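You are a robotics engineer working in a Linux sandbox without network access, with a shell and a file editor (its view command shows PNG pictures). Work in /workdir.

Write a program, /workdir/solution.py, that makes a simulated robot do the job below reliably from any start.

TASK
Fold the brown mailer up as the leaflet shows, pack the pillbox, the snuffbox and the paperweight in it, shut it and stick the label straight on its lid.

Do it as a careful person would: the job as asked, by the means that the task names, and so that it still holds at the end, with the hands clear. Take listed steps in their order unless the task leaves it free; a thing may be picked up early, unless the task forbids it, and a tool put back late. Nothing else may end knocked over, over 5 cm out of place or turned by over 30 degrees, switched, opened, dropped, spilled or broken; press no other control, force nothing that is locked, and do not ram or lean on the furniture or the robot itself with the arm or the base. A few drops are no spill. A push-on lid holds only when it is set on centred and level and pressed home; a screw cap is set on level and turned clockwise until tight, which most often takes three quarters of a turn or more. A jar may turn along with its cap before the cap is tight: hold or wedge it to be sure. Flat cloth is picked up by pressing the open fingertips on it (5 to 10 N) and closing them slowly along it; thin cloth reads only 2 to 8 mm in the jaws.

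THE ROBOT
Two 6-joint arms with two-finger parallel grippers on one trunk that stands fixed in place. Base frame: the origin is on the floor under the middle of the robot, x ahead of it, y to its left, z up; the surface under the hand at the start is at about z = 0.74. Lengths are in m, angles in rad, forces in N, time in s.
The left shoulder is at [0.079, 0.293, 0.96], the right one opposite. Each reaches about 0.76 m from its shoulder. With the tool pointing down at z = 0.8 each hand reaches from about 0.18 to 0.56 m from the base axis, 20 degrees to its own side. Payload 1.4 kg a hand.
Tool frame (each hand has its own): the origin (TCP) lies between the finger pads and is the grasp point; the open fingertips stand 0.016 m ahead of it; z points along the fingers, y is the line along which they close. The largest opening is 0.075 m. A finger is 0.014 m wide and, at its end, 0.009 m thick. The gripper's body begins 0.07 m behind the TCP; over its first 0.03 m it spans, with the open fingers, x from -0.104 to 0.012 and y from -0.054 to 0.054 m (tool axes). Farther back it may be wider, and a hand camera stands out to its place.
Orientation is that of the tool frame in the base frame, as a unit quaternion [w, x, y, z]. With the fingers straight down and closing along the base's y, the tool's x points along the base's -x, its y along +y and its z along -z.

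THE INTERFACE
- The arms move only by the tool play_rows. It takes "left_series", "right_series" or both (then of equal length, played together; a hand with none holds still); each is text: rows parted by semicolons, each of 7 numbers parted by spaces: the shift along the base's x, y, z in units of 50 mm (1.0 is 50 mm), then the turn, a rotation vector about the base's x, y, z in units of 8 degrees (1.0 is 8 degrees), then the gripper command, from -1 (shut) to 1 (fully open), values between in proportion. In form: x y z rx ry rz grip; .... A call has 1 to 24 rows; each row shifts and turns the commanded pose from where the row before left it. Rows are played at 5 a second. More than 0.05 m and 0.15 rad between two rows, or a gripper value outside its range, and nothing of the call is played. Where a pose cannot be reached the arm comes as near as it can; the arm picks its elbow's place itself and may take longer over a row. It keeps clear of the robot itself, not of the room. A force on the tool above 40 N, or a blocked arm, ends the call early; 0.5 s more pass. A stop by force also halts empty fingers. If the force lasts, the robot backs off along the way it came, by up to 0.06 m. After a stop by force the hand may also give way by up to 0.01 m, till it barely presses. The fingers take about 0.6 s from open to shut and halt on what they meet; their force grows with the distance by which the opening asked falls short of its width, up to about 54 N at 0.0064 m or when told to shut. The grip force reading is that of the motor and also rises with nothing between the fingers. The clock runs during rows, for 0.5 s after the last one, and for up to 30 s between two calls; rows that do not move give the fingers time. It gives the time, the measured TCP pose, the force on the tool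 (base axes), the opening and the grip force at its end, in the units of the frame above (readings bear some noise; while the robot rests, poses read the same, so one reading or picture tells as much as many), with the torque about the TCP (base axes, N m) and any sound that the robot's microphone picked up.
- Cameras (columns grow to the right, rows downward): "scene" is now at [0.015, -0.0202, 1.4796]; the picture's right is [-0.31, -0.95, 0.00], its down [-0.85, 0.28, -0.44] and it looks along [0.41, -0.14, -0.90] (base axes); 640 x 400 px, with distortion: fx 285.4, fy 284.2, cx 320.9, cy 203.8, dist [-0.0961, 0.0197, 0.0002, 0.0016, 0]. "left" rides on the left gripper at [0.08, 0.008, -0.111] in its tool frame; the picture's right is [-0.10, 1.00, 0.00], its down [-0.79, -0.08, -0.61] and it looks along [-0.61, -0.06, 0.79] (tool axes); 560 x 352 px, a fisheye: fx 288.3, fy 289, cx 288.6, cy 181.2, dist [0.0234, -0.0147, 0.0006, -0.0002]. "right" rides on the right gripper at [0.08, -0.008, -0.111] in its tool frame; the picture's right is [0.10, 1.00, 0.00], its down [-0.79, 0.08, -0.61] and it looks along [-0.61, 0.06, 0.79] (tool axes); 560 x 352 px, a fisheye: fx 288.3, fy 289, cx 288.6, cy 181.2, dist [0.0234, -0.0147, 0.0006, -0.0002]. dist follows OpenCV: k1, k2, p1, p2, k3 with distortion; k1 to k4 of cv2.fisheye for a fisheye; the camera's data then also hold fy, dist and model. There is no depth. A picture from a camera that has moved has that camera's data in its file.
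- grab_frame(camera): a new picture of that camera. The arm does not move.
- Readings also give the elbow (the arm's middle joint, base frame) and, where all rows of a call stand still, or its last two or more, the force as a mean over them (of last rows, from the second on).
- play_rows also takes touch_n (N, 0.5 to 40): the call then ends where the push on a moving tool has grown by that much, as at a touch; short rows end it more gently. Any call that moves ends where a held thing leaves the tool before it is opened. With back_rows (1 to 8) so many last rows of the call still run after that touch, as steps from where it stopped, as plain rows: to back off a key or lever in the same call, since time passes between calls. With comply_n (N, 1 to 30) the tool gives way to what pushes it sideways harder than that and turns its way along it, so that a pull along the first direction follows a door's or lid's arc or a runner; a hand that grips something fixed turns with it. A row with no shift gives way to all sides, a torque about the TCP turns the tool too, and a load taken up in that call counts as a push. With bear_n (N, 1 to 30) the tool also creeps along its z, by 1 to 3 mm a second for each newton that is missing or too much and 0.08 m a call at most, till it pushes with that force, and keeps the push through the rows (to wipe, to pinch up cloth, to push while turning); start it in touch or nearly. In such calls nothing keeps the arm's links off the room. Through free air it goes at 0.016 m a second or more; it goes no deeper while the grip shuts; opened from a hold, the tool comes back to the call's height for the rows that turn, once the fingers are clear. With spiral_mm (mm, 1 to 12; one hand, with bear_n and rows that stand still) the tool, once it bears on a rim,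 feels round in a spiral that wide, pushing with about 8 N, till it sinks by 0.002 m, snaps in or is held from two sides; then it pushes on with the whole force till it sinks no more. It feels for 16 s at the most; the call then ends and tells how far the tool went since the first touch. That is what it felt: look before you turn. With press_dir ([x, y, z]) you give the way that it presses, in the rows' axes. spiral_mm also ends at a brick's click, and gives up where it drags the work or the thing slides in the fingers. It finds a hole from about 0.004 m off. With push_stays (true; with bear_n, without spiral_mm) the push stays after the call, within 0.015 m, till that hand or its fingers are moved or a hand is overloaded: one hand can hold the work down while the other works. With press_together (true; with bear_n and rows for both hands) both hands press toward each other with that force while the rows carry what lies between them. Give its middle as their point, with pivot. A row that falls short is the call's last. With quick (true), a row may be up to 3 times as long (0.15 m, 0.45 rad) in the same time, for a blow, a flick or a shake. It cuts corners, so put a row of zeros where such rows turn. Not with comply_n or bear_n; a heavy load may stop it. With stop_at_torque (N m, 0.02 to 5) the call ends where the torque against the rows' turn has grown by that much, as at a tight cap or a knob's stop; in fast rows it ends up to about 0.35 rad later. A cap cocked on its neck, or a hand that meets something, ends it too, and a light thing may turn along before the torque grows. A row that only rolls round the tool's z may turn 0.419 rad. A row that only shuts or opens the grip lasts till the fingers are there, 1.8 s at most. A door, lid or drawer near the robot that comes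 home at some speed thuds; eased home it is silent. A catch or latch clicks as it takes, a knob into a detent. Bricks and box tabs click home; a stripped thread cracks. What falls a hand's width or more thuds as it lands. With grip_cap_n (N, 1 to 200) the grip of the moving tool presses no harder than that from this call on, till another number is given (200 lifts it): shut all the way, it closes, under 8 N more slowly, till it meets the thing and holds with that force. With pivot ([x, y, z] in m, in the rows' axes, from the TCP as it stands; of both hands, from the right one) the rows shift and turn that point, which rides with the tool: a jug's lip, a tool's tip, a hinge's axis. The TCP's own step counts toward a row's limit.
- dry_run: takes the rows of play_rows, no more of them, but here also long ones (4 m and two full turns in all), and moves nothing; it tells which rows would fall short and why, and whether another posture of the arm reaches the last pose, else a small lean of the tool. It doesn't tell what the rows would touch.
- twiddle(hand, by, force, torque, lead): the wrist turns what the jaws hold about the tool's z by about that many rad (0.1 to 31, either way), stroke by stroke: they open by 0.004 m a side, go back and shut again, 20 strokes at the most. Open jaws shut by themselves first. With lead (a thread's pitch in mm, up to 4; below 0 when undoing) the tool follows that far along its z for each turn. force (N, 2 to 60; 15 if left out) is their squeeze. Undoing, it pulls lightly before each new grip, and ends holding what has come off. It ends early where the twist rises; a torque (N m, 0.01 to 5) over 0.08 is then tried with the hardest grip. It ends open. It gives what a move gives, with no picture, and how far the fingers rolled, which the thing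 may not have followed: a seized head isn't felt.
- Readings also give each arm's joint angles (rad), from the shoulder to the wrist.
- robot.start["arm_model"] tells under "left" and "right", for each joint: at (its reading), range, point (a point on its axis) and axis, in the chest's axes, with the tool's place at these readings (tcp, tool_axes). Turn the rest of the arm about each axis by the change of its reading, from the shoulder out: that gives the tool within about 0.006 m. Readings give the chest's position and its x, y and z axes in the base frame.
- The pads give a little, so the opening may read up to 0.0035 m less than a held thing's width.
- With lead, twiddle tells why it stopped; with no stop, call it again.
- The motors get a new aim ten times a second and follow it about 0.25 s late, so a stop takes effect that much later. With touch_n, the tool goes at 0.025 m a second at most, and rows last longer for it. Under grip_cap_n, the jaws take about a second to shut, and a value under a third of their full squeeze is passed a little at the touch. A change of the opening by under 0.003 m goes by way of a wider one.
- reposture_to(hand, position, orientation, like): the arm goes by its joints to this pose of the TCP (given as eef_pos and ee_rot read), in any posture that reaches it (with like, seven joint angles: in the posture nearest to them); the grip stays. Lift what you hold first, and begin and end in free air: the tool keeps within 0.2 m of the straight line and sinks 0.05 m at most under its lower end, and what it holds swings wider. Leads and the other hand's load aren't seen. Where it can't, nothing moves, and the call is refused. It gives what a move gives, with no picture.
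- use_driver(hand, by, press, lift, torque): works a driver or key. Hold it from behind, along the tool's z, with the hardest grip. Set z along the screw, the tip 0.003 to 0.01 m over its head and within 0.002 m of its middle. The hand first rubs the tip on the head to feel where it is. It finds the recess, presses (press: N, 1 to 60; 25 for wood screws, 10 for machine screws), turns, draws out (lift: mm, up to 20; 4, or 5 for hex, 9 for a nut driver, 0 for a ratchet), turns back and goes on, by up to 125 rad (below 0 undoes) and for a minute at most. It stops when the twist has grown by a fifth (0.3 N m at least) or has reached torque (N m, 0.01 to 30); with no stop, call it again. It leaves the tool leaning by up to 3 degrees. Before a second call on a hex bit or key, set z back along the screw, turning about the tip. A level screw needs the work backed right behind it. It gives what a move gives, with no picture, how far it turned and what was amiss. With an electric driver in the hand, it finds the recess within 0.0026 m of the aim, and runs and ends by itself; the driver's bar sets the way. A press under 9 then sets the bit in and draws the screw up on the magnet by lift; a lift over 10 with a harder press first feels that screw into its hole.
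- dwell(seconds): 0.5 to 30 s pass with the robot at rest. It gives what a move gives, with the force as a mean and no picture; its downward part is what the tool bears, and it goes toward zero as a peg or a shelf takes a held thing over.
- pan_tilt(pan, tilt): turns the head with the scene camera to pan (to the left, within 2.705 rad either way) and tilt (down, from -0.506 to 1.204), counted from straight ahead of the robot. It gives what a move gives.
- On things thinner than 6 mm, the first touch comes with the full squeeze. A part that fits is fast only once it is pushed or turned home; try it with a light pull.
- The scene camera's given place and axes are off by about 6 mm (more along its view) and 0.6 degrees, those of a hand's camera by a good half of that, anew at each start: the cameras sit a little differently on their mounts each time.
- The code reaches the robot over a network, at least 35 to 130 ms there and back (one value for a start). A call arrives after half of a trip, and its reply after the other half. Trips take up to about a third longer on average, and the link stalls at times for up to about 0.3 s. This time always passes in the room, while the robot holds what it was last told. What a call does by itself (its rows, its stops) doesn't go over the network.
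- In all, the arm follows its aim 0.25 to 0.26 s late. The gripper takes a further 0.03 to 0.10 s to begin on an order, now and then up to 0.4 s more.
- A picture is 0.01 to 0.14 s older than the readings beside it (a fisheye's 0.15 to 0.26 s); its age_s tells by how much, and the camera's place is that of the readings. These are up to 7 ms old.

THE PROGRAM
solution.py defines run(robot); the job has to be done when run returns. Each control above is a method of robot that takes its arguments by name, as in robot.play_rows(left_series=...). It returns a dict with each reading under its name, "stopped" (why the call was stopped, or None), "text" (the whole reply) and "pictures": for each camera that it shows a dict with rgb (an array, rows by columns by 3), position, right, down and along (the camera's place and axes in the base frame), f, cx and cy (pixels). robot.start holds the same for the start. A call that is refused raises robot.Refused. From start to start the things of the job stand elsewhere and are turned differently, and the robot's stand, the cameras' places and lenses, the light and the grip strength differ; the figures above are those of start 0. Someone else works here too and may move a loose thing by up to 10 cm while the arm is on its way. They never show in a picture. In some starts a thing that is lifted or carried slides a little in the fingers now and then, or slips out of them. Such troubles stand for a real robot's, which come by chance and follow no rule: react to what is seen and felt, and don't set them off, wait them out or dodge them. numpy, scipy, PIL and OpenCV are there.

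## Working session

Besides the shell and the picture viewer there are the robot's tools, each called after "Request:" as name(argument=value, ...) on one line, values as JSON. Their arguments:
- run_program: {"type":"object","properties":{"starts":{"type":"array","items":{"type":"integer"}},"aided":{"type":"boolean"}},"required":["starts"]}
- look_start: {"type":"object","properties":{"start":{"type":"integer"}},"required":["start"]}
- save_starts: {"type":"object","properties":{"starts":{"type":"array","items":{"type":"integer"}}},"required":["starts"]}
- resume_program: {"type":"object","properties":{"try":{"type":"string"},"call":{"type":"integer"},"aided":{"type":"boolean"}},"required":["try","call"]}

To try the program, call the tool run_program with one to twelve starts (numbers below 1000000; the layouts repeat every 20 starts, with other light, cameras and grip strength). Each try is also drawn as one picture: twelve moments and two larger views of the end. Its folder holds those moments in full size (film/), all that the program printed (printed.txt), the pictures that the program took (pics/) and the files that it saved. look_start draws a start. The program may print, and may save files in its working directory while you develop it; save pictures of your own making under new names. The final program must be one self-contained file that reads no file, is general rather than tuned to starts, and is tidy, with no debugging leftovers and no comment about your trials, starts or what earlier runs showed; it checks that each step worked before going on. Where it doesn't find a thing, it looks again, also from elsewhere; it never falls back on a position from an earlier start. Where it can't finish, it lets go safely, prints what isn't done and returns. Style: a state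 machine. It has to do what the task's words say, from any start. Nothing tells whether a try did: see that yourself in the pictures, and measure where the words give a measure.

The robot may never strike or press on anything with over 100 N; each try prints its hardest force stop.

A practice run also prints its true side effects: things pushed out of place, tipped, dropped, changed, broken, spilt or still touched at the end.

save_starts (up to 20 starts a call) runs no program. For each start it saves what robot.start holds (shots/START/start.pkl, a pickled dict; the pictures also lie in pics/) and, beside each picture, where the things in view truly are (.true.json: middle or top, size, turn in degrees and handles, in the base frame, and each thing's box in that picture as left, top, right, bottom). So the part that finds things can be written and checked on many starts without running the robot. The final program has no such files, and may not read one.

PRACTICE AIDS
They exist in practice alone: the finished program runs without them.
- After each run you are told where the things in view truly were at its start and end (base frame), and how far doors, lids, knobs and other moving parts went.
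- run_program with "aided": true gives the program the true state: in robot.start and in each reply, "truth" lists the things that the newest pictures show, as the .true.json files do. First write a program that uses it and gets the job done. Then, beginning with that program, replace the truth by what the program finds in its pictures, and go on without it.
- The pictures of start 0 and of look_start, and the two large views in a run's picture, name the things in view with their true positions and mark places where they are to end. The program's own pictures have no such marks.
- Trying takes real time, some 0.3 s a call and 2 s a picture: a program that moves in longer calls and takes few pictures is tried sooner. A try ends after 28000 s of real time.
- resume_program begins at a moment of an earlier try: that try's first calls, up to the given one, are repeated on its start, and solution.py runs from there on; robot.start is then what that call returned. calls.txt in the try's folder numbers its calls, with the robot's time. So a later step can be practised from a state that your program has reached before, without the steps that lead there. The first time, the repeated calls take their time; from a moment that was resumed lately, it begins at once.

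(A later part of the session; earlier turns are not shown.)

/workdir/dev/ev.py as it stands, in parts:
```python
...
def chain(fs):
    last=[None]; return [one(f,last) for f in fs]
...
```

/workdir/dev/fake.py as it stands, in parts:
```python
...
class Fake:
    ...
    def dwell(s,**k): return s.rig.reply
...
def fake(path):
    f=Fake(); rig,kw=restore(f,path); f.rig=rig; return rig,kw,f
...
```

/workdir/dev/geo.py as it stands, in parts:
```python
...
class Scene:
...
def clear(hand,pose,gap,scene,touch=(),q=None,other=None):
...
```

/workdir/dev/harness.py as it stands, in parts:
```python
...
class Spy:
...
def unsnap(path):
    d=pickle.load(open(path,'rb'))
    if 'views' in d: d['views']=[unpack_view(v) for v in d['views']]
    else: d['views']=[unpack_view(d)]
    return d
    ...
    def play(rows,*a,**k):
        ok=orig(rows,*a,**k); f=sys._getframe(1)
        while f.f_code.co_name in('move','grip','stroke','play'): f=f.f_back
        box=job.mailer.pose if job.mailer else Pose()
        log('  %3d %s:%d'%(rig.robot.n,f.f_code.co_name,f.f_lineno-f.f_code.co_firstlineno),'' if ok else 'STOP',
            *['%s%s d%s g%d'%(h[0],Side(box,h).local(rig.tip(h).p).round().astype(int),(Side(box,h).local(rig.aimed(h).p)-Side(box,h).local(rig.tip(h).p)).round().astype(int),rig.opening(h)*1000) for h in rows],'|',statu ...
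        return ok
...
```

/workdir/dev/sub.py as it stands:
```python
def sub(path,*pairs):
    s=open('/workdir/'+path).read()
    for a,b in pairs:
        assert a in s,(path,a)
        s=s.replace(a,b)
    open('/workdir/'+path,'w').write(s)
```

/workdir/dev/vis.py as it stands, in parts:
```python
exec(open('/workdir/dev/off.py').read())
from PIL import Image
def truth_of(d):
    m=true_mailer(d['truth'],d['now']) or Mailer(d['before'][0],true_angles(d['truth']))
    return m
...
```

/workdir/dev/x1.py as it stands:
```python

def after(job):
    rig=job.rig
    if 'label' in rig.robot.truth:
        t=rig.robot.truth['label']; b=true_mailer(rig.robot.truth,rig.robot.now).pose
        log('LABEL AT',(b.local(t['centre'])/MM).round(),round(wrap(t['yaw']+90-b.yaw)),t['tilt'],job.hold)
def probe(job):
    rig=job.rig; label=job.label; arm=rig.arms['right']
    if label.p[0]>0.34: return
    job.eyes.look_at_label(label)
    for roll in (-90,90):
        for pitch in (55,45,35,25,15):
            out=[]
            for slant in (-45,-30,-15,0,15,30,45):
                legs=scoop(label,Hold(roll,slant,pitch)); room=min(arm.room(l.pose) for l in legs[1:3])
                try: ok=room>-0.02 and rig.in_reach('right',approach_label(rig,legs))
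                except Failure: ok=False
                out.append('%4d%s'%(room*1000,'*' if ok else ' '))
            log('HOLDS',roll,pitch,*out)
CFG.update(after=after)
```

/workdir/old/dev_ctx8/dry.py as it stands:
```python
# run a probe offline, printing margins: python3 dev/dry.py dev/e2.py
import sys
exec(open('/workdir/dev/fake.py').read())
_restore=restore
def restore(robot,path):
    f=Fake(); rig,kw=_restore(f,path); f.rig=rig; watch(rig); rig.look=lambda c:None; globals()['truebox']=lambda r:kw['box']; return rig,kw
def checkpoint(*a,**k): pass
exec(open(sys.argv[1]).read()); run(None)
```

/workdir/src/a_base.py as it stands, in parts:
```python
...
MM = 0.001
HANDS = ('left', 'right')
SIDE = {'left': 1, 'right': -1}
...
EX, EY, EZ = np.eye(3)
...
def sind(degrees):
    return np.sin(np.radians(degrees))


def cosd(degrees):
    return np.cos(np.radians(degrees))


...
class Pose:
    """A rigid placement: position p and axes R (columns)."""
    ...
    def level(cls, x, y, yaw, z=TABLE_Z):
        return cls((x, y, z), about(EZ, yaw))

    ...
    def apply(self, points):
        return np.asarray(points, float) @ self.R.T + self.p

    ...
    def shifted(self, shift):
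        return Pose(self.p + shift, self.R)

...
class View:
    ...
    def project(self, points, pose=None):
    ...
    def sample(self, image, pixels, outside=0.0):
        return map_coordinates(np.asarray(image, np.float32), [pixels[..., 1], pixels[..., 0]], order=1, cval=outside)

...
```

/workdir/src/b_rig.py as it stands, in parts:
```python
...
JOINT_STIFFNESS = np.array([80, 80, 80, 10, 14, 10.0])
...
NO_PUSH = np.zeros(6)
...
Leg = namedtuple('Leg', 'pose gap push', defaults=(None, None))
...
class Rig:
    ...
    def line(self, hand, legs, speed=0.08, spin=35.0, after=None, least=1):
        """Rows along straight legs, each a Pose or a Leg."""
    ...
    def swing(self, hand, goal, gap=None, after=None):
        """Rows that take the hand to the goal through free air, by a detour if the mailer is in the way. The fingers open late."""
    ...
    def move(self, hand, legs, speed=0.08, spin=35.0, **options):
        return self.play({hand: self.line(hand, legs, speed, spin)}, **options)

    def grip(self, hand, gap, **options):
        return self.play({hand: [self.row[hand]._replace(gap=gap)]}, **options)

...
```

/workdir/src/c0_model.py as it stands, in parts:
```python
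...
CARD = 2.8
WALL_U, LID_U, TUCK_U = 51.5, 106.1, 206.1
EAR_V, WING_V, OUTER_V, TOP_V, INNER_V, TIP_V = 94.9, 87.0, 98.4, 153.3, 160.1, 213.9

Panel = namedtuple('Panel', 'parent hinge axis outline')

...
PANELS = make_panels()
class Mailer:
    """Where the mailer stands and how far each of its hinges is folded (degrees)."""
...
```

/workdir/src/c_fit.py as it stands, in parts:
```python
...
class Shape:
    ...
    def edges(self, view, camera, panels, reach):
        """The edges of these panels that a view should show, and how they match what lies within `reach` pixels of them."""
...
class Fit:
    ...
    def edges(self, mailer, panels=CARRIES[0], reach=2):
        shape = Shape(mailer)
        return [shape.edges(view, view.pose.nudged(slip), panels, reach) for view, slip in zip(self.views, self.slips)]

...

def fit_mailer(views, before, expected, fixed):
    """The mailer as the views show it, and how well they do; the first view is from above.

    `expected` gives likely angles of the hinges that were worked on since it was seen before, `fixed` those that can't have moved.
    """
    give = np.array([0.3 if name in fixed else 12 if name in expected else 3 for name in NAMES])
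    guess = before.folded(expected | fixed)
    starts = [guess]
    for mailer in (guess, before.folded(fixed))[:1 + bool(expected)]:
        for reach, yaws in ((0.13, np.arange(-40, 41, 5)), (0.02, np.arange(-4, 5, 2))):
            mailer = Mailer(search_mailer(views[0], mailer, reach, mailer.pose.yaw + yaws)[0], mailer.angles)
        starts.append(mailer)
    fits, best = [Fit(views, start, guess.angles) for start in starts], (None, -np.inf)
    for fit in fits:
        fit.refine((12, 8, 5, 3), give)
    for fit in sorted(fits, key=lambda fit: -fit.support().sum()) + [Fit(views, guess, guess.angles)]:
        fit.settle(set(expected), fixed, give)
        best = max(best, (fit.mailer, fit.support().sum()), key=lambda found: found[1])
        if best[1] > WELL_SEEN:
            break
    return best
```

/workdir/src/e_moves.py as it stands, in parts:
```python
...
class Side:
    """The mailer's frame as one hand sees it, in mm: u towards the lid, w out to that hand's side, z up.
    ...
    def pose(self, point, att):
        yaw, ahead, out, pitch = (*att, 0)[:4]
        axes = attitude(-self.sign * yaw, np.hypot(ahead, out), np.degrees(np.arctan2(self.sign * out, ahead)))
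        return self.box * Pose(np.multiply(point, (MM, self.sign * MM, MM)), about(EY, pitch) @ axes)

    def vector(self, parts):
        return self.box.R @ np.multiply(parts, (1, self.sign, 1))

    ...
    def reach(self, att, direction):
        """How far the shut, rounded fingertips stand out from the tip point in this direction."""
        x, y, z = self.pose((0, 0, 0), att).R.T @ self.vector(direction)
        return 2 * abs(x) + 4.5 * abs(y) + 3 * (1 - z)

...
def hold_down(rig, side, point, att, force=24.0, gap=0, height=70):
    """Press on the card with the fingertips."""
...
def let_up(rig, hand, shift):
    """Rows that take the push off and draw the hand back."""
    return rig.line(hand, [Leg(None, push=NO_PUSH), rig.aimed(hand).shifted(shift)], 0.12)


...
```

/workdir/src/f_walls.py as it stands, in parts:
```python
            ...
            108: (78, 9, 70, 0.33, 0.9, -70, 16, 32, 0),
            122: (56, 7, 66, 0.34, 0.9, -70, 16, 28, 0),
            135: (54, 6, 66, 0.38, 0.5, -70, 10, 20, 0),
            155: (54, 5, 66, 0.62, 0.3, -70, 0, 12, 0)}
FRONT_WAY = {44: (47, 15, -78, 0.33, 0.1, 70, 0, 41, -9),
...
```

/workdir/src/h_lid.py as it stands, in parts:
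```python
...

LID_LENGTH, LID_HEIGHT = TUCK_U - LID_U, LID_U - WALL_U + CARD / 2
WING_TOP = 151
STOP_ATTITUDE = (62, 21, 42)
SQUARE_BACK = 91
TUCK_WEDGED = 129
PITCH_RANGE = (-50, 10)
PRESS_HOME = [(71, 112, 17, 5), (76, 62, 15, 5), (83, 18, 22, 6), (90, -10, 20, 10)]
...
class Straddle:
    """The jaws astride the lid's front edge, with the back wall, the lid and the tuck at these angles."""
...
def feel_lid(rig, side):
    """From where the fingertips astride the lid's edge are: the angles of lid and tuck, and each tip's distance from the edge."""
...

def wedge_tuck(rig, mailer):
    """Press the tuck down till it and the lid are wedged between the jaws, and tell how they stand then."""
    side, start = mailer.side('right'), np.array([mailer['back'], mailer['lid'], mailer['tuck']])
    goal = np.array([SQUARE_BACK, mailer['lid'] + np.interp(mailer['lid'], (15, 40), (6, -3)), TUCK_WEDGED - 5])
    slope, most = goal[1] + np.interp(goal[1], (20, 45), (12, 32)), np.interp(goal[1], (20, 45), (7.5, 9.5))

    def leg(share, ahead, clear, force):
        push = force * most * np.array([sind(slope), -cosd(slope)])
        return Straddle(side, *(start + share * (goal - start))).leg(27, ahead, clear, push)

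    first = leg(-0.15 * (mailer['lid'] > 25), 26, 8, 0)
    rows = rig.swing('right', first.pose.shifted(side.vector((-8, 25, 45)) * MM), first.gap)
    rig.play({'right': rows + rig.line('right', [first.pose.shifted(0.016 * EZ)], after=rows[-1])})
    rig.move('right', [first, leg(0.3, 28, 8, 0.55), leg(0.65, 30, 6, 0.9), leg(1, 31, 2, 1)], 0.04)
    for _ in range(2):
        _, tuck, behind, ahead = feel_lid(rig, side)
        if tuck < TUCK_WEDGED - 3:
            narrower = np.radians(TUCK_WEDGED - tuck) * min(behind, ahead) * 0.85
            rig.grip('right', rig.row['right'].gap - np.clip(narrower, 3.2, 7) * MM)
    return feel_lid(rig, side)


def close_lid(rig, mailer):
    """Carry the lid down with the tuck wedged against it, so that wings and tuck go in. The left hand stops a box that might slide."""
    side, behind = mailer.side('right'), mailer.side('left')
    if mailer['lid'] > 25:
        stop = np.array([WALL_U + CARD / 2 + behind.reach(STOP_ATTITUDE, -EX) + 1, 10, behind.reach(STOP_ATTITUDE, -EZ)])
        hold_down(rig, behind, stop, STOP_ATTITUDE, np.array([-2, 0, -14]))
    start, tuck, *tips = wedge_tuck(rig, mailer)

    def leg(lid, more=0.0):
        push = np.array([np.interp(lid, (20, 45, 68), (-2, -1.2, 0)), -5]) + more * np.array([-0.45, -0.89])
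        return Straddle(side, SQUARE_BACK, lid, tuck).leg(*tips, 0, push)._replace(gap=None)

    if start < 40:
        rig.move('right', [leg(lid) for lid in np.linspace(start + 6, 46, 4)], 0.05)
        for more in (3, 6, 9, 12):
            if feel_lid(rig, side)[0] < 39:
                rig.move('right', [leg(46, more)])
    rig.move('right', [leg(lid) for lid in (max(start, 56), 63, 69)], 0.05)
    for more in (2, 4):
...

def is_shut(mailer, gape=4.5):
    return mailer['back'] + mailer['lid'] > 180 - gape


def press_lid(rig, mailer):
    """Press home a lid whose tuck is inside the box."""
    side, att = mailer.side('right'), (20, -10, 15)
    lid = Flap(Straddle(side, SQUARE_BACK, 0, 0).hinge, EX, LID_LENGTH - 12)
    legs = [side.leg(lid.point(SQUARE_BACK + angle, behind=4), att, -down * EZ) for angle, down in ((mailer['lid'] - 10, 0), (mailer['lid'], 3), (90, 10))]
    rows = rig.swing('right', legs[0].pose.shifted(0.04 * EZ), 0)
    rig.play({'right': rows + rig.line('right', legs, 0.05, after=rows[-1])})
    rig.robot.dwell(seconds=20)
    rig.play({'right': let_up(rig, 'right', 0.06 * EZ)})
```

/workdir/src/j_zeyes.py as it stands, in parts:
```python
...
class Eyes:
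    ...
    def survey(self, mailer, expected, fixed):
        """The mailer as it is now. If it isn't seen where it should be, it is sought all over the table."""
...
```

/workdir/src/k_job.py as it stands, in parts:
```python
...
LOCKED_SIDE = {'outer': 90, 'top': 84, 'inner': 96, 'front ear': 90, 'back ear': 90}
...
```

```bash
cd /workdir; cp src/h_lid.py dev/h_lid_091.py; cat dev/sub.py; cat > /tmp/e1.py <<'E'
import sys; sys.path.insert(0,'/workdir/dev')
from sub import sub
sub('src/f_walls.py',("""122: (56, 7, 66, 0.34, 0.9, -70, 16, 28, 0),
            135: (54, 6, 66, 0.38, 0.5, -70, 10, 20, 0),
            155: (54, 5, 66, 0.62, 0.3, -70, 0, 12, 0)}""","""122: (55, 7, 66, 0.34, 0.9, -70, 16, 28, 0),
            135: (51, 6, 66, 0.38, 0.5, -70, 10, 20, 0),
            155: (49, 5, 66, 0.64, 0.3, -70, 0, 12, 0)}"""))
s=open('/workdir/src/h_lid.py').read()
a=s.index('def wedge_tuck'); b=s.index('def is_shut')
s=s[:a]+'''def wedge_tuck(rig, mailer):
    """Press the tuck down till it and the lid are wedged between the jaws. Tells whether they are.

    A lid that leans forwards would fold instead, so there the finger starts farther out and pulls back harder.
    """
    side, start = mailer.side('right'), np.array([mailer['back'], mailer['lid'], mailer['tuck']])
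    goal = np.array([SQUARE_BACK, max(6, mailer['lid'] - 3), TUCK_WEDGED])
    slope, most = goal[1] + np.interp(goal[1], (20, 45), (12, 32)), np.interp(goal[1], (20, 45), (7.5, 9.0))
    leaning = np.interp(mailer['back'] + mailer['lid'], (87, 95), (0, 1)) * (mailer['tuck'] < 65)

    def leg(share, ahead, clear, force, slope):
        return Straddle(side, *(start + share * (goal - start))).leg(GRIP_DEPTH, ahead, clear, force * most * np.array([sind(slope), -cosd(slope)]))

    first = leg(-0.15 * (mailer['lid'] > 25), 28 + 10 * leaning, 8, 0, 0)
    rows = rig.swing('right', first.pose.shifted(side.vector((-8, 25, 45)) * MM), first.gap)
    rig.play({'right': rows + rig.line('right', [first.pose.shifted(0.016 * EZ)], after=rows[-1])})
    rig.move('right', [first, leg(0.3, 30 + 10 * leaning, 8, 0.55, slope - 8 - 6 * leaning),
                       leg(0.65, 31 + 7 * leaning, 6, 0.9, slope + 6 * leaning), leg(1, 31, 2, 1, slope)], 0.04)
    for _ in range(2):
        _, tuck, behind, ahead = feel_lid(rig, side)
        if 90 < tuck < TUCK_WEDGED:
            narrower = np.radians(TUCK_WEDGED + 4 - tuck) * min(behind, ahead) * 0.85
            rig.grip('right', rig.row['right'].gap - np.clip(narrower, 3.2, 7) * MM)
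    return feel_lid(rig, side)[1] > 105


def lower_lid(rig, box, locate):
    """Carry the lid down with the tuck wedged against it, till wings and tuck are in. Gives the box's pose then, or None.

    The box may slide meanwhile; `locate` finds it, given the angles of lid and tuck.
    """
    side = Side(box, 'right')
    lid, tuck, *tips = feel_lid(rig, side)

    def leg(angle, more):
        push = [np.interp(angle, (20, 45, 68), parts) for parts in ((-1.6, -1.2, 0), (-7.5, -5, -5))] + more * np.array([-0.45, -0.89])
        return Straddle(side, SQUARE_BACK, angle, tuck).leg(*tips, 0, push)._replace(gap=None)

    for goal, enough in ((46, 39), (69, 64)):
        for more in (0, 2.5, 5, 8):
            if lid < enough:
                rig.move('right', [leg(angle, more) for angle in np.linspace(min(lid + 6, goal), goal, 1 if more else 4)[::-1][::-1]] , 0.05)
                side = Side(locate({'back': SQUARE_BACK, 'lid': feel_lid(rig, side)[0], 'tuck': tuck + 6}), 'right')
                lid = feel_lid(rig, side)[0]
        if lid < enough:
            return None
    return side.box


def seat_lid(rig, box):
    """Let the tuck go against the front wall and press the lid home."""
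    side = Side(box, 'right')
    rig.move('right', [Straddle(side, SQUARE_BACK, lid, tuck).leg(GRIP_DEPTH, ahead, 0, (0, -down)) for lid, tuck, ahead, down in PRESS_HOME], 0.05)
    rig.robot.dwell(seconds=10)


def close_lid(rig, mailer, locate):
    """Shut the lid. If it leans forwards, the left hand stands behind the box so that it cannot slide away."""
    behind, backed = mailer.side('left'), mailer['back'] + mailer['lid'] > 92
    if backed:
        stop = np.array([WALL_U + CARD / 2 + behind.reach(STOP_ATTITUDE, -EX) + 1, 10, behind.reach(STOP_ATTITUDE, -EZ)])
        hold_down(rig, behind, stop, STOP_ATTITUDE, np.array([-2, 0, -14]))
    box = wedge_tuck(rig, mailer) and lower_lid(rig, mailer.pose, locate)
    if box:
        seat_lid(rig, box)
    else:
        rig.move('right', [Leg(None, 0.055, NO_PUSH)])
    rows = {'right': let_up(rig, 'right', 0.06 * EZ)}
    if backed:
        rows['left'] = let_up(rig, 'left', behind.vector((0, 40, 75)) * MM)
    rig.play(rows)


'''+s[b:]
s=s.replace("for angle in np.linspace(min(lid + 6, goal), goal, 1 if more else 4)[::-1][::-1]] , 0.05)","for angle in ([goal] if more else np.linspace(lid + 6, goal, 4))], 0.05)")
s=s.replace("TUCK_WEDGED = 129\n","TUCK_WEDGED, GRIP_DEPTH = 117, 24\n").replace("LID_LENGTH - 12)","LID_LENGTH - 22)")
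open('/workdir/src/h_lid.py','w').write(s)
sub('src/c_fit.py',("""def fit_mailer(views, before""",'''def lid_gape(views, box):
    """By how many degrees a lid that is nearly shut stands open: the hands' views show a dark gap along its near edges."""
    gapes, shifts, along, across = np.meshgrid(np.arange(-3, 24), np.arange(-3, 3.1, 0.5), np.arange(15, 96, 4), (-1.3, 1.3), indexing='ij')
    points = np.stack([WALL_U - along * cosd(gapes), WING_V + shifts + across, LID_HEIGHT + CARD / 2 + along * sind(gapes)], axis=-1) * MM
    contrast = 0
    for view in views:
        shade = view.sample(view.layers[..., 1], view.project(box.apply(points * (1, SIDE[view.name], 1))))
        contrast += np.tanh(2 * (shade[..., 0] - shade[..., 1])).mean(axis=2).max(axis=1)
    return gapes[contrast.argmax(), 0, 0, 0]


def fit_mailer(views, before'''))
sub('src/h_lid.py',("LID_LENGTH, LID_HEIGHT = TUCK_U - LID_U, LID_U - WALL_U + CARD / 2\n",""))
sub('src/c0_model.py',("TIP_V = 94.9, 87.0, 98.4, 153.3, 160.1, 213.9\n","TIP_V = 94.9, 87.0, 98.4, 153.3, 160.1, 213.9\nLID_LENGTH, LID_HEIGHT = TUCK_U - LID_U, LID_U - WALL_U + CARD / 2\n"))
E
python3 /tmp/e1.py; grep -n "def cosd\|def sind" -A2 src/a_base.py; python3 dev/build.py dev/harness.py dev/x1.py
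cat > dev/a2.py <<'E'
exec(open('/workdir/dev/vis.py').read())
import multiprocessing as mp
cv2.setNumThreads(1)
def one(f):
    d=unsnap(f)
    if 'lid' not in d['now'] or d['now']['lid']['now']<60 or 'expected' not in d: return None
    t=truth_of(d); fixed=d.get('fixed',{}); before=Mailer(*d['before'])
    m,q=fit_mailer(d['views'],before,d['expected'],fixed)
    return f.split('/')[-2]+':'+f.split('/')[-1][5:9],round(t['lid']),round(181.4-t['lid']-t['back']),'|',round(m['lid']),lid_gape(d['views'][1:],m.pose),[int(lid_gape([v],m.pose)) for v in d['views'][1:]]
if __name__=='__main__':
    fs=[f for r in sys.argv[1:] for run in sorted(glob.glob('/workdir/runs/%s_start*'%r)) for f in sorted(glob.glob(run+'/snap*survey.pkl'))[-7:]]
    with mp.Pool(2) as p: R=[r for r in p.map(one,fs) if r]
    print('true gape -> measured'); by={}
    for r in R: by.setdefault(r[2],[]).append(int(r[5]))
    for k in sorted(by): print(k,by[k])
    for r in R:
        if abs(r[5]-r[2])>3: print(*r)
E
time python3 dev/a2.py 088 089 091
```

```text
def sub(path,*pairs):
    s=open('/workdir/'+path).read()
    for a,b in pairs:
        assert a in s,(path,a)
        s=s.replace(a,b)
    open('/workdir/'+path,'w').write(s)
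47:def sind(degrees):
48-    return np.sin(np.radians(degrees))
49-
--
51:def cosd(degrees):
52-    return np.cos(np.radians(degrees))
53-
true gape -> measured
-1 [0, 0, 0, -1, 0, -1, 0, -1, -1, -1, -2, -2, -1, -1, -1, -1, -1, -1, -1, -1, -1, -1, -1, -1, 0, -1, 0, 0, -1, 0, 0, -1, 0, -1, -1, -1, -1, -1, 0, 0, -1, -1, -1, -1, 0, 0, 0, 0, 0, -1, -1, -1, -1, 0, -1, 0, 0, -1, 0, 0, 0, 0, 0, 0, 0]
0 [-1, 0, -1, -1, -1, -1, -1]
1 [-1, 0, 0, 0, 0, 0]
2 [0]
5 [3]
6 [3]
7 [5, 5]
8 [7]
9 [7]
11 [9, 9, 9, 9]
12 [11, 11, 11]
13 [11]
14 [12]
real	3m9.160s
user	5m17.398s
sys	0m5.973s
```

```bash
cd /workdir; cat dev/w1.py; cat dev/geo.py | head -60; cat dev/dry.py | head -70
```

```text
exec(open('/workdir/dev/fake.py').read())
def sleg(side,lid,tuck,behind,ahead,push,lean,yaw=90):
    S=Straddle(side,91,lid,tuck)
    rear,front=S.edge.point(S.lid,-behind,CARD/2),S.edge.point(S.tuck,ahead,CARD/2)
    u,_,z=rear-front; gap,pitch=np.hypot(u,z),min(np.degrees(np.arctan2(-z,u)),10)
    lever=gap/2*(sind(pitch)*EZ-cosd(pitch)*EX)
    return Leg(side.pose(front-lever,(yaw,0,lean,pitch)),gap*MM,side.wrench((push[0],0,push[1]))),pitch
def marg(h,box,lean,tuck=134):
    side=Side(box,h); q=None; out=[]
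    for lid,t,push in ((0,50,(0,0)),(6,tuck,(1.5,-7)),(30,tuck,(-2,-5)),(50,tuck,(-1,-5)),(63,tuck,(0,-5)),(69,tuck,(0,-5)),(76,62,(0,-5)),(90,-10,(0,-10))):
        leg,p=sleg(side,lid,t,27,30,push,lean)
        q,miss=ARMS[h].solve(leg.pose,ARMS[h].home if q is None else q,true=False)
        tip,P,A=ARMS[h].chain(q); c=q+np.c_[np.cross(A,tip.p-P),A]@leg.push/JOINT_STIFFNESS
        lim=ARMS[h].limits; mm=np.minimum(c-lim[:,0],lim[:,1]-c); b=blockm(h,c,leg.gap)
        tab=min(T.apply(p_.v)[:,2].min() for n,T,p_ in hand_pieces(leg.pose,leg.gap))*1000-740
        out.append('%3dj%d/%3d%s'%(np.degrees(mm.min()),mm.argmin()+1,min(b[0],99),b[1][0])+('!' if miss>1e-3 else ' '))
    return ' '.join(out)
if __name__=='__main__':
  print(np.degrees(ARMS['right'].limits))
  for box in ((0.398,0.037,-2),(0.389,0.03,2),(0.382,0.005,2),(0.42,0,0),(0.42,-0.04,0),(0.40,0,15),(0.415,0,30),(0.39,0,30),(0.42,0,15)):
    for lean in (42,30,20):
        print(box,lean,marg('right',Pose.level(*box),lean))
# offline geometry: hands, arms, box, clearances, drawing
exec(open('/workdir/dev/off.py').read())
from scipy.spatial import ConvexHull
S0=start(16); ARMS={h:Arm(h,S0) for h in HANDS}
def boxpts(x,y,z): return np.array([(a,b,c) for a in x for b in y for c in z],float)
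def cyl(cx,r,z0,z1): return np.array([(cx+r*np.cos(a),r*np.sin(a),z) for a in np.arange(8)*np.pi/4 for z in (z0,z1)])
class Piece:
    def __init__(s,pts,step=9):
        s.v=np.array(pts)*MM; h=ConvexHull(s.v); s.eq=np.unique(h.equations.round(6),axis=0); s.tri=h.simplices; s.n=h.equations[:,:3]
        P=[]
        for t in s.tri:
            for a,b in ((0,1),(1,2),(2,0)):
                A,B=s.v[t[a]],s.v[t[b]]; k=int(np.linalg.norm(B-A)/(step*MM))+1
                P+=list(A+(B-A)*np.linspace(0,1,k+1)[:,None])
        P=np.array(P); _,i=np.unique((P/(step*MM*0.8)).round(),axis=0,return_index=True); s.pts=np.vstack([P[i],s.v])
    def sdf(s,P): return (P@s.eq[:,:3].T+s.eq[:,3]).max(axis=1)
_f1=np.vstack([boxpts((-6,6),(0,7),(0,)),boxpts((-22,7),(0,8),(-21,))]); _f2=np.vstack([boxpts((-22,7),(0,8),(-21,)),boxpts((-72,11),(0,28),(-80,-86))])
FING={s:[Piece(f*(1,s,1),6 if f is _f1 else 9) for f in (_f1,_f2)] for s in (1,-1)}
BODY={'body':Piece(boxpts((-104,12),(-54,54),(-86,-116)),12),'motor':Piece(cyl(-44,33,-116,-170),14),'cam':Piece(boxpts((62,98),(-22,22),(-108,-146)),12),'stalk':Piece(boxpts((-15,65),(-8,8),(-130,-146)),14)}
def hand_pieces(pose,gap):
    out=[(n,pose,p) for n,p in BODY.items()]
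    for s in (1,-1):
        for k,p in enumerate(FING[s]): out.append((('tip','finger')[k],pose*Pose((0,s*gap/2,0)),p))
    return out
def links(hand,q):
    _,P,A=ARMS[hand].chain(q); out=[]
    for a,b,r in ((1,2,.042),(2,3,.038),(3,4,.038),(4,5,.035)):
        for t in np.linspace(0,1,7 if a<3 else 3): out.append(np.r_[P[a]+(P[b]-P[a])*t,r])
    d=A[4]*np.sign(A[4]@(P[4]-P[5]))
    out+=[np.r_[P[4]+d*t,0.036] for t in (0.025,0.05)]
    return np.array(out)
def _grid(o):
    c=(o[:,:2]*1000).astype(np.float32); lo,hi=c.min(0),c.max(0)
    G=[(u,v) for u in np.arange(lo[0]+3,hi[0],7) for v in np.arange(lo[1]+3,hi[1],7) if cv2.pointPolygonTest(c,(float(u),float(v)),False)>0]
    for a,b in zip(c,np.roll(c,1,0)): G+=list(a+(b-a)*np.linspace(0,1,int(np.linalg.norm(b-a)/4)+1,endpoint=False)[:,None])
    return np.c_[G,[1.4]*len(G)]*MM
GRID={n:_grid(p.outline) for n,p in PANELS.items()}
class Scene:
    def __init__(s,box,angles):
        s.box,s.angles=box,angles; s.poses=panel_poses(box,angles)
        s.pts=np.vstack([s.poses[n].apply(g) for n,g in GRID.items()]); s.own=np.concatenate([[n]*len(g) for n,g in GRID.items()])
        s.up=s.pts[:,2]>TABLE_Z+0.004
def block_d(P): return np.maximum(P[:,0]-0.15,P[:,2]-0.84)
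def clear(hand,pose,gap,scene,touch=(),q=None,other=None):
    "dict of clearances in mm; touch = panels the tips may touch"
    out={}
    q,miss=ARMS[hand].solve(pose,ARMS[hand].home if q is None else q,true=False)
    lim=ARMS[hand].limits; out['reach']=(-miss*1000-5 if miss>1e-3 else np.degrees(np.minimum(q-lim[:,0],lim[:,1]-q).min()),'j%d'%(np.minimum(q-lim[:,0],lim[:,1]-q).argmin()+1))
    pcs=hand_pieces(pose,gap); L=links(hand,q)
    P,own=scene.pts[scene.up],scene.own[scene.up]; free=~np.isin(own,list(touch)); best=(99,'')
    for n,T,p in pcs:
        sel=free if n=='tip' else slice(None)
        if len(P[sel]):
            d=p.sdf(T.local(P[sel]))*1000-1.4
            if n=='finger': d=d+np.where(free,0,4)
            i=d.argmin(); best=min(best,(d[i],n+'/'+own[sel][i]))
    if len(P):
        d=(np.linalg.norm(P[::3,None]-L[:,:3],axis=2)-L[:,3]).min()*1000; best=min(best,(d,'link'))
    out['card']=best
    out['table']=min(((T.apply(p.v)[:,2].min()-TABLE_Z)*1000,n) for n,T,p in pcs if n not in('tip','finger'))
# whole job offline on a layout: python3 dev/dry.py N [middle] ; prints tight margins
import sys
exec(open('/workdir/dev/fake.py').read())
CFG['snap']=False
def dry(n,middle=None,verbose=True,state='find_label',stop=None,every=3,prep=None):
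    T=things(n); f=Fake(); f.start=start(n); job=Job(f); rig=f.rig=job.rig; JOB[0]=job; rig.look=lambda *a,**k:None
    m=T['brown mailer']; W=dict(m=Mailer(Pose.level(*m['centre'][:2],m['yaw']+90)),spots={k:Pose.level(*T[k]['centre'][:2],T[k]['yaw']) for k in THINGS},
        label=Pose.level(*T['label']['centre'][:2],T['label']['yaw']+90,LABEL_Z),held=None)
    job.mailer=W['m']; job.label=W['label']; G=globals(); saved={k:G[k] for k in('slide_box','drag_blank','drag_box','carry','pick')}
    for k in('slide_box','drag_blank','drag_box'):
        def w(rig,box,goal,*a,k=k): saved[k](rig,box,goal,*a); W['m']=Mailer(goal,W['m'].angles)
        G[k]=w
    def pick_(rig,spot,grasp):
        W['held']=min(W['spots'],key=lambda k:np.linalg.norm(W['spots'][k].p-spot)); W['g']=grasp; G['holds']=lambda *a:True
        if verbose: print('  pick',W['held'],spot*1000,grasp)
        return saved['pick'](rig,spot,grasp)
    def carry_(rig,grasp,way):
        r=saved['carry'](rig,grasp,way); p=(way[-1]*Pose((0,0,-0.006))).p; s=W['spots'][W['held']]
        W['spots'][W['held']]=Pose.level(*p[:2],s.yaw+np.degrees(np.arctan2(-way[-1].R[0,1],way[-1].R[1,1]))-W['g'].yaw); return r
    G['pick'],G['carry']=pick_,carry_
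    class E(Eyes):
        def survey(s,mailer,expected,fixed): W['m']=W['m'].folded(expected); s.watch(mailer.pose); return W['m']
        def label_on_lid(s,box): return Pose()
    class V: pass
    G['find_thing']=lambda v,n,*a:(W['spots'][n],1); G['find_label']=lambda *a:(W['label'],1); G['fit_label']=lambda v,l:(l,1)
    sw=rig.swing
    def swing(h,goal,gap=None,after=None):
        r=sw(h,goal,gap,after); d=rig.turn_joints(h,goal,0,after or rig.row[h])
        if len(r)!=len(d) and verbose: print('    detour',W['state'],sys._getframe(1).f_code.co_name,h,len(d),len(r))
        return r
    rig.swing=swing
    job.eyes=E(rig); orig=rig.play; out=[]; seen=set(); low={h:[] for h in HANDS}; feeder=W['label']*Pose((0.0453,0,-0.0375))
    def play(rows,*a,**k):
        N=max(len(r) for r in rows.values()); R={h:(rows[h]+[rows[h][-1]]*N)[:N] if h in rows else [rig.row[h]]*N for h in HANDS}; M={}
        fr=sys._getframe(1)
        while fr.f_code.co_name in('move','grip','stroke','play'): fr=fr.f_back
        name=fr.f_code.co_name; tag='%s/%s:%d'%(W['state'],name,fr.f_lineno-fr.f_code.co_firstlineno)
        def note(k,v,w=''):
            if k not in M or v<M[k][0]: M[k]=(v,w)
        sc=Scene(W['m'].pose,W['m'].angles)
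        for i in sorted(set(list(range(0,N,every))+[N-1])):
            C={}
            for h in HANDS:
                r=R[h][i]; tip,P,A=rig.arms[h].chain(r.joints); d=np.c_[np.cross(A,tip.p-P),A]@r.push/JOINT_STIFFNESS; C[h]=r.joints+d/max(1,np.abs(d).max()/MOST_LEAD)
            for h in rows:
                r=R[h][i]; lim=rig.arms[h].limits; mm=np.minimum(C[h]-lim[:,0],lim[:,1]-C[h]); note(h[0]+'.lim',np.degrees(mm.min())*2+12*(mm.argmin()==5),'j%d'%(mm.argmin()+1)); note(h[0]+'.block',*blockm(h,C[h],r.gap))
                pose=rig.arms[h].true_pose(r.joints); pcs=hand_pieces(pose,r.gap); P=np.vstack([T_.apply(p.pts) for _,T_,p in pcs]); L=links(h,r.joints)
                low[h].append((tag,P[P[:,2]<0.83],W['m'].pose))
                note(h[0]+'.table',min(T_.apply(p.v)[:,2].min() for n_,T_,p in pcs if n_ not in('tip','finger'))*1000-740)
                if name!='take_label': note(h[0]+'.feeder',min((np.abs(feeder.local(P))-(.06,.059,.0375)).max(axis=1).min(),((np.abs(feeder.local(L[:,:3]))-(.06,.059,.0375)).max(axis=1)-L[:,3]).min())*1000)
                for k_,s in W['spots'].items():
                    if name not in('pick','carry') or k_!=W['held']:
                        if W['state'] not in('turn_box','place_box') and not inside(s.p,W['m'].pose): note(h[0]+'.'+k_,np.maximum(np.linalg.norm((P-s.p)[:,:2],axis=1)-.022,P[:,2]-.763).min()*1000)
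                if name in SWINGS or (name,fr.f_lineno-fr.f_code.co_firstlineno) in SWINGS: note(h[0]+'.card',*clear(h,pose,r.gap,sc,(),r.joints)[0]['card'])
            l,r=R['left'][i],R['right'][i]
            if np.linalg.norm(rig.arms['left'].read_pose(l.joints).p-rig.arms['right'].read_pose(r.joints).p)<0.33:
                for nm,a_,b_ in (('cmd',C['left'],C['right']),('real',l.joints,r.joints)):
                    c=clear('left',ARMS['left'].read_pose(a_),l.gap,EMPTY,(),a_,('right',ARMS['right'].read_pose(b_),r.gap,b_))[0]['other']; note(nm,c[0]+15,c[1])
        t={k:v for k,v in M.items() if v[0]<(7 if 'card' in k else 12) and not (k[1:]=='.card' and (name in('block_box','unblock_box') or v[0]>=0 and (W['state']=='fold_sides' or name=='carry')))}
        if tag in seen: t={}
        seen.add(tag) if t and name not in('pick','carry','look_closely') else 0
        if t: out.append((tag,t)); verbose and print('%-38s'%tag,fmt(t))
        return orig(rows,*a,**k)
    rig.play=play; W['state']='park'; park(rig)
    if prep: prep(job,W)
    try:
        while state and state!=stop:
            W['state']=state; nxt=getattr(job,state)(); state=nxt and nxt.__name__
            if middle is not None: job.middle=middle
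    except Failure as e: print('FAILURE',state,e)
```

```bash
cd /workdir; cat > dev/w2.py <<'E'
exec(open('/workdir/dev/fake.py').read())
L={f'{h} {n}':a for h in HANDS for n,a in LOCKED_SIDE.items()}|{'front':89,'left wing':86,'right wing':86}
def test(box,att,w,angles,push=(-2,0,-14)):
    box=Pose.level(*box); side=Side(box,'left'); sc=Scene(box,dict.fromkeys(PANELS,0.)|L|angles)
    stop=np.array([WALL_U+CARD/2+side.reach(att,-EX)+1,w,side.reach(att,-EZ)]); out=[]
    for dz in (0,70):
        leg=side.leg(stop+dz*EZ,att,push if not dz else (0,0,0)); c,q=clear('left',leg.pose,0,sc,('back','floor'))[:2]
        tip,P,A=ARMS['left'].chain(q); cmd=q+np.c_[np.cross(A,tip.p-P),A]@leg.push/JOINT_STIFFNESS; lim=ARMS['left'].limits
        out+=[min(c['reach'][0],np.degrees(np.minimum(cmd-lim[:,0],lim[:,1]-cmd).min())),c['card'][0],c['table'][0]]
    return np.array(out).round().astype(int)
if __name__=='__main__':
    for att,w in (((62,21,42),10),((62,28,36),10),((45,25,35),10),((30,25,30),10),((0,25,25),10),((20,20,35),20),((40,15,40),30),((0,15,30),10)):
        print(att,w)
        for box in ((0.37,0,0),(0.40,0,0),(0.40,0.05,3),(0.425,0,8)):
            print('   ',box,test(box,att,w,{'back':83,'lid':12,'tuck':40}),test(box,att,w,{'back':91,'lid':35,'tuck':85}))
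E
python3 dev/w2.py
```

```text
(62, 21, 42) 10
    (0.37, 0, 0) [31 -9 24 21 -3 94] [31  5 24 21  9 94]
    (0.4, 0, 0) [17 -9 24  4 -3 94] [17  5 24  4  9 94]
    (0.4, 0.05, 3) [23 -9 24 13 -3 94] [23  5 24 13  9 94]
    (0.425, 0, 8) [26 -9 24 15 -3 94] [26  5 24 15  9 94]
(62, 28, 36) 10
    (0.37, 0, 0) [ 1  0 26  1 -4 96] [ 1 10 26  1  8 96]
    (0.4, 0, 0) [-18   0  26 -25  -4  96] [-18  10  26 -25   8  96]
    (0.4, 0.05, 3) [-9  0 26  1 -4 96] [-9 10 26  1  8 96]
    (0.425, 0, 8) [-27   0  26 -15  -4  96] [-27  10  26 -15   8  96]
(45, 25, 35) 10
    (0.37, 0, 0) [ 7  1 29  1 -3 99] [ 7  8 29  1  8 99]
    (0.4, 0, 0) [-21   1  29 -22  -3  99] [-21   8  29 -22   8  99]
    (0.4, 0.05, 3) [ 1  1 29  1 -3 99] [ 1  8 29  1  8 99]
    (0.425, 0, 8) [-29   1  29 -14  -3  99] [-29   8  29 -14   8  99]
(30, 25, 30) 10
    (0.37, 0, 0) [-16  -5  26   1  -2  96] [-16   6  26   1   9  96]
    (0.4, 0, 0) [-23  -5  26 -18  -2  96] [-23   6  26 -18   9  96]
    (0.4, 0.05, 3) [-11  -5  26  -6  -2  96] [-11   6  26  -6   9  96]
    (0.425, 0, 8) [-35  -5  26 -18  -2  96] [-35   6  26 -18   9  96]
(0, 25, 25) 10
    (0.37, 0, 0) [-18 -10   9   1  -3  79] [-18   4   9   1   7  79]
    (0.4, 0, 0) [-20 -10   9  -7  -3  79] [-20   4   9  -7   7  79]
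    (0.4, 0.05, 3) [-23 -10   9  -6  -3  79] [-23   4   9  -6   7  79]
    (0.425, 0, 8) [-28 -10   9 -27  -3  79] [-28   4   9 -27   7  79]
(20, 20, 35) 20
    (0.37, 0, 0) [24 -1 24 14 -4 94] [24  5 24 14  8 94]
    (0.4, 0, 0) [-13  -1  24   1  -4  94] [-13   5  24   1   8  94]
    (0.4, 0.05, 3) [17 -1 24  7 -4 94] [17  5 24  7  8 94]
    (0.425, 0, 8) [ -7  -1  24 -19  -4  94] [ -7   5  24 -19   8  94]
(40, 15, 40) 30
    (0.37, 0, 0) [ 40  -8  30  30  -3 100] [ 40   2  30  30   9 100]
    (0.4, 0, 0) [ 30  -8  30  20  -3 100] [ 30   2  30  20   9 100]
    (0.4, 0.05, 3) [ 33  -8  30  23  -3 100] [ 33   2  30  23   9 100]
    (0.425, 0, 8) [ 37  -8  30  28  -3 100] [ 37   2  30  28   9 100]
(0, 15, 30) 10
    (0.37, 0, 0) [ 32 -14  23  22 -10  93] [ 32 -12  23  22   7  93]
    (0.4, 0, 0) [ 19 -14  23   7 -10  93] [ 19 -12  23   7   7  93]
    (0.4, 0.05, 3) [ 27 -14  23  17 -10  93] [ 27 -12  23  17   7  93]
    (0.425, 0, 8) [ 24 -14  23  13 -10  93] [ 24 -12  23  13   7  93]
```

```bash
mkdir -p /workdir/dev; cd /workdir; cat > dev/qs.py <<'E'
# quasi-static 2D model of the wedge stroke
import numpy as np
R=np.radians
def d2(a): return np.stack([np.cos(a),np.sin(a)],-1)
def cr(a,b): return a[...,0]*b[...,1]-a[...,1]*b[...,0]
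def straddle(b,l,t,behind,ahead,clear):
    h=np.array([51.5,1.4])+54.6*d2(R(b)); L=R(b+l); T=R(b+l+t); e=h+100*d2(L)
    rear=e-behind*d2(L)-(1.4+clear)*d2(L+np.pi/2); front=e+ahead*d2(T)-1.4*d2(T+np.pi/2)
    u,z=rear-front; gap=np.hypot(u,z); p=np.clip(np.degrees(np.arctan2(-z,u)),-50,10); lev=gap/2*np.array([-np.cos(R(p)),np.sin(R(p))])
    return np.r_[front-lev if p>0 else rear+lev,gap,p]
def sim(legs,b0,l0,t0,N=120,held=False,seed=0,steps=1500):
    "legs: list of (u,z,gap,pitch,Fu,Fz)"
    g=np.random.default_rng(seed); U=lambda a,b:g.uniform(a,b,N)
    mu=U(.45,.65); mt=U(.4,.7)+10*held; C=np.stack([U(5,8),U(1.5,3)],-1); off=np.stack([g.normal(0,2,N),g.normal(0,1.5,N)],-1); ferr=np.stack([g.normal(0,.3,N),g.normal(0,.7,N)],-1)
    My=np.stack([U(.27,.33),U(.25,.31)],-1)*1000; bf=U(80,160)
    th=np.tile([b0,l0,t0],(N,1)).astype(float); mx=np.tile([14+l0/.72,14+t0/.70],(N,1)); bx=np.zeros(N)
    legs=np.array(legs); p=legs[0,:2]+off; ft=np.zeros((2,N)); last=None; tmax=th[:,2].copy()
    for k in range((len(legs)-1)*steps+600):
        s=min(k/steps,len(legs)-1); i=min(int(s),len(legs)-2); a=legs[i]+(legs[i+1]-legs[i])*(s-i)
        A=R(np.cumsum(th,1)); H0=np.stack([51.5+bx,0*bx+1.4],-1); H1=H0+54.6*d2(A[:,0]); H2=H1+100*d2(A[:,1])
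        y=np.array([np.cos(R(a[3])),-np.sin(R(a[3]))]); up=np.array([-y[1],y[0]])
        F=np.zeros((N,2)); M=np.zeros((N,3)); cur=[]
        for j,sg in enumerate((-1,1)):
            c=p+sg*(a[2]/2+3.5)*y+3.5*up
            onlid=(j==1)|(((c-H2)*d2(A[:,2])).sum(-1)<0)
            O=np.where(np.atleast_1d(onlid)[:,None],H1,H2); ang=np.where(onlid,A[:,1],A[:,2]); tg=d2(ang); n=-d2(ang+np.pi/2)
            r=((c-O)*tg).sum(-1); pen=4.9-((c-O)*n).sum(-1); fn=np.where((pen>0)&(pen<9)&(r<np.where(onlid,104,53)),5*pen,0); cur.append(np.where(onlid,r,r+100))
            if last is not None: ft[j]=np.clip(ft[j]+3*(cur[j]-last[j]),-mu*fn,mu*fn)
            f=-fn[:,None]*n+ft[j][:,None]*tg; pt=c-3.5*n; F+=f
            M+=np.stack([cr(pt-H0,f),cr(pt-H1,f),cr(pt-H2,f)*~onlid],-1)
        last=cur
        mx=np.maximum(mx,th[:,1:]); rg=14+.29*(mx-14); spring=My*(th[:,1:]-(mx-rg))/rg
        mb=M[:,0]-6*(th[:,0]-78); mb=np.sign(mb)*np.maximum(np.abs(mb)-bf,0)
        th[:,0]=np.clip(th[:,0]+mb*2e-4,81,91.4); th[:,1:]+=(M[:,1:]-spring)*np.array([4e-4,2e-3]); tmax=np.maximum(tmax,th[:,2])
        fb=np.sign(F[:,0])*np.maximum(np.abs(F[:,0])-mt*(2-F[:,1]),0); bx+=fb*0.03
        p=p+0.03*((a[:2]+off-p)/C+a[4:]+ferr*min(s,1)-F)
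    return dict(th=th,d=a[:2]-p,bx=bx,ahead=cur[0]-100,tmax=tmax,F=F)
def path(start,goal,spec,behind=24,most=7.5):
    start,goal=np.array(start,float),np.array(goal,float); out=[]
    for share,ahead,clear,force,slope,*dl in spec:
        a=start+share*(goal-start); a[1]+=dl[0] if dl else 0
        out.append(np.r_[straddle(*a,behind,ahead,clear),force*most*np.sin(R(slope)),-force*most*np.cos(R(slope))])
    return out
def rep(name,r):
    ok=(r['th'][:,2]>115)&(r['th'][:,1]<40); P=lambda x:np.percentile(x,[5,50,95]).round().astype(int) if len(x) else '-'
    print('%-22s ok %3d%%'%(name,100*ok.mean()),'B',P(r['th'][ok,0]),'lid',P(r['th'][ok,1]),'tuck',P(r['th'][ok,2]),'du',P(r['d'][ok,0]),'dz',P(r['d'][ok,1]),'slid',P(r['bx']),'ahead',P(r['ahead'][ok]))
if __name__=='__main__':
    for st in ((84,1,46),(83,6,44),(83,10,42),(82,14,38)):
        g=(91,st[1]+8,124); sl=g[1]+12
        rep('old %s'%(st,),sim(path(np.add(st,(-1,2,0)),g,[(0,26,8,0,0),(.3,28,8,.55,sl),(.65,30,6,.9,sl),(1,31,2,1,sl)],27),*st))
E
time python3 dev/qs.py
```

```text
old (84, 1, 46)        ok   0% B - lid - tuck - du - dz - slid [-3  0  0] ahead -
old (83, 6, 44)        ok   0% B - lid - tuck - du - dz - slid [-2  0  0] ahead -
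old (83, 10, 42)       ok   0% B - lid - tuck - du - dz - slid [-1  0  4] ahead -
old (82, 14, 38)       ok   0% B - lid - tuck - du - dz - slid [-1  0 10] ahead -
real	0m20.322s
user	0m19.337s
sys	0m0.048s
```

```bash
cd /workdir; cat > /tmp/q1.py <<'E'
import sys; sys.path.insert(0,'/workdir/dev')
from qs import *
np.set_printoptions(precision=1,suppress=True,linewidth=150)
st=(84,1,46); g=(91,9,124); sl=21
L=path((83,3,46),g,[(0,26,8,0,0),(.3,28,8,.55,sl),(.65,30,6,.9,sl),(1,31,2,1,sl)],27); print(np.array(L))
for n in (2,3,4):
    r=sim(L[:n],*st,N=4); print(np.c_[r['th'],r['d'],r['ahead'],r['F']])
E
python3 /tmp/q1.py
```

```text
[[ 75.1 171.   53.5  10.    0.    0. ]
 [ 55.3 162.4  51.9  10.    1.5  -3.9]
 [ 36.8 146.9  44.9  10.    2.4  -6.3]
 [ 25.6 131.2  31.8   9.9   2.7  -7. ]]
[[ 84.7   6.8  54.7 -12.8   0.7  19.8  -0.3  -4. ]
 [ 84.4   6.   52.2 -15.5  -0.7  20.4  -0.6  -2.8]
 [ 84.5   7.7  52.2 -15.9   3.1  15.   -0.8  -3.7]
 [ 84.5   7.7  54.6 -11.    0.4  20.6  -0.6  -3.5]]
[[ 84.7  13.4  67.2 -12.7  -7.8  19.2   0.7  -9.5]
 [ 91.4   7.3  46.7 -28.3   6.   -6.8  -1.3  -0.9]
 [ 91.4   7.8  46.7 -29.   16.4 -17.2  -1.6  -1.1]
 [ 91.4  12.4  47.4 -15.4  -1.8   0.8  -0.6  -7.1]]
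[[ 84.7  25.3  74.7   4.3 -12.7  19.3   3.7 -11.8]
 [ 91.4   7.9  46.7 -34.8   6.5 -24.2  -1.8  -1.3]
 [ 91.4   7.8  46.7 -34.5  17.5 -35.3  -2.   -1.3]
 [ 91.4  11.8  46.7 -26.9   8.6 -25.7  -2.5  -1.9]]
```

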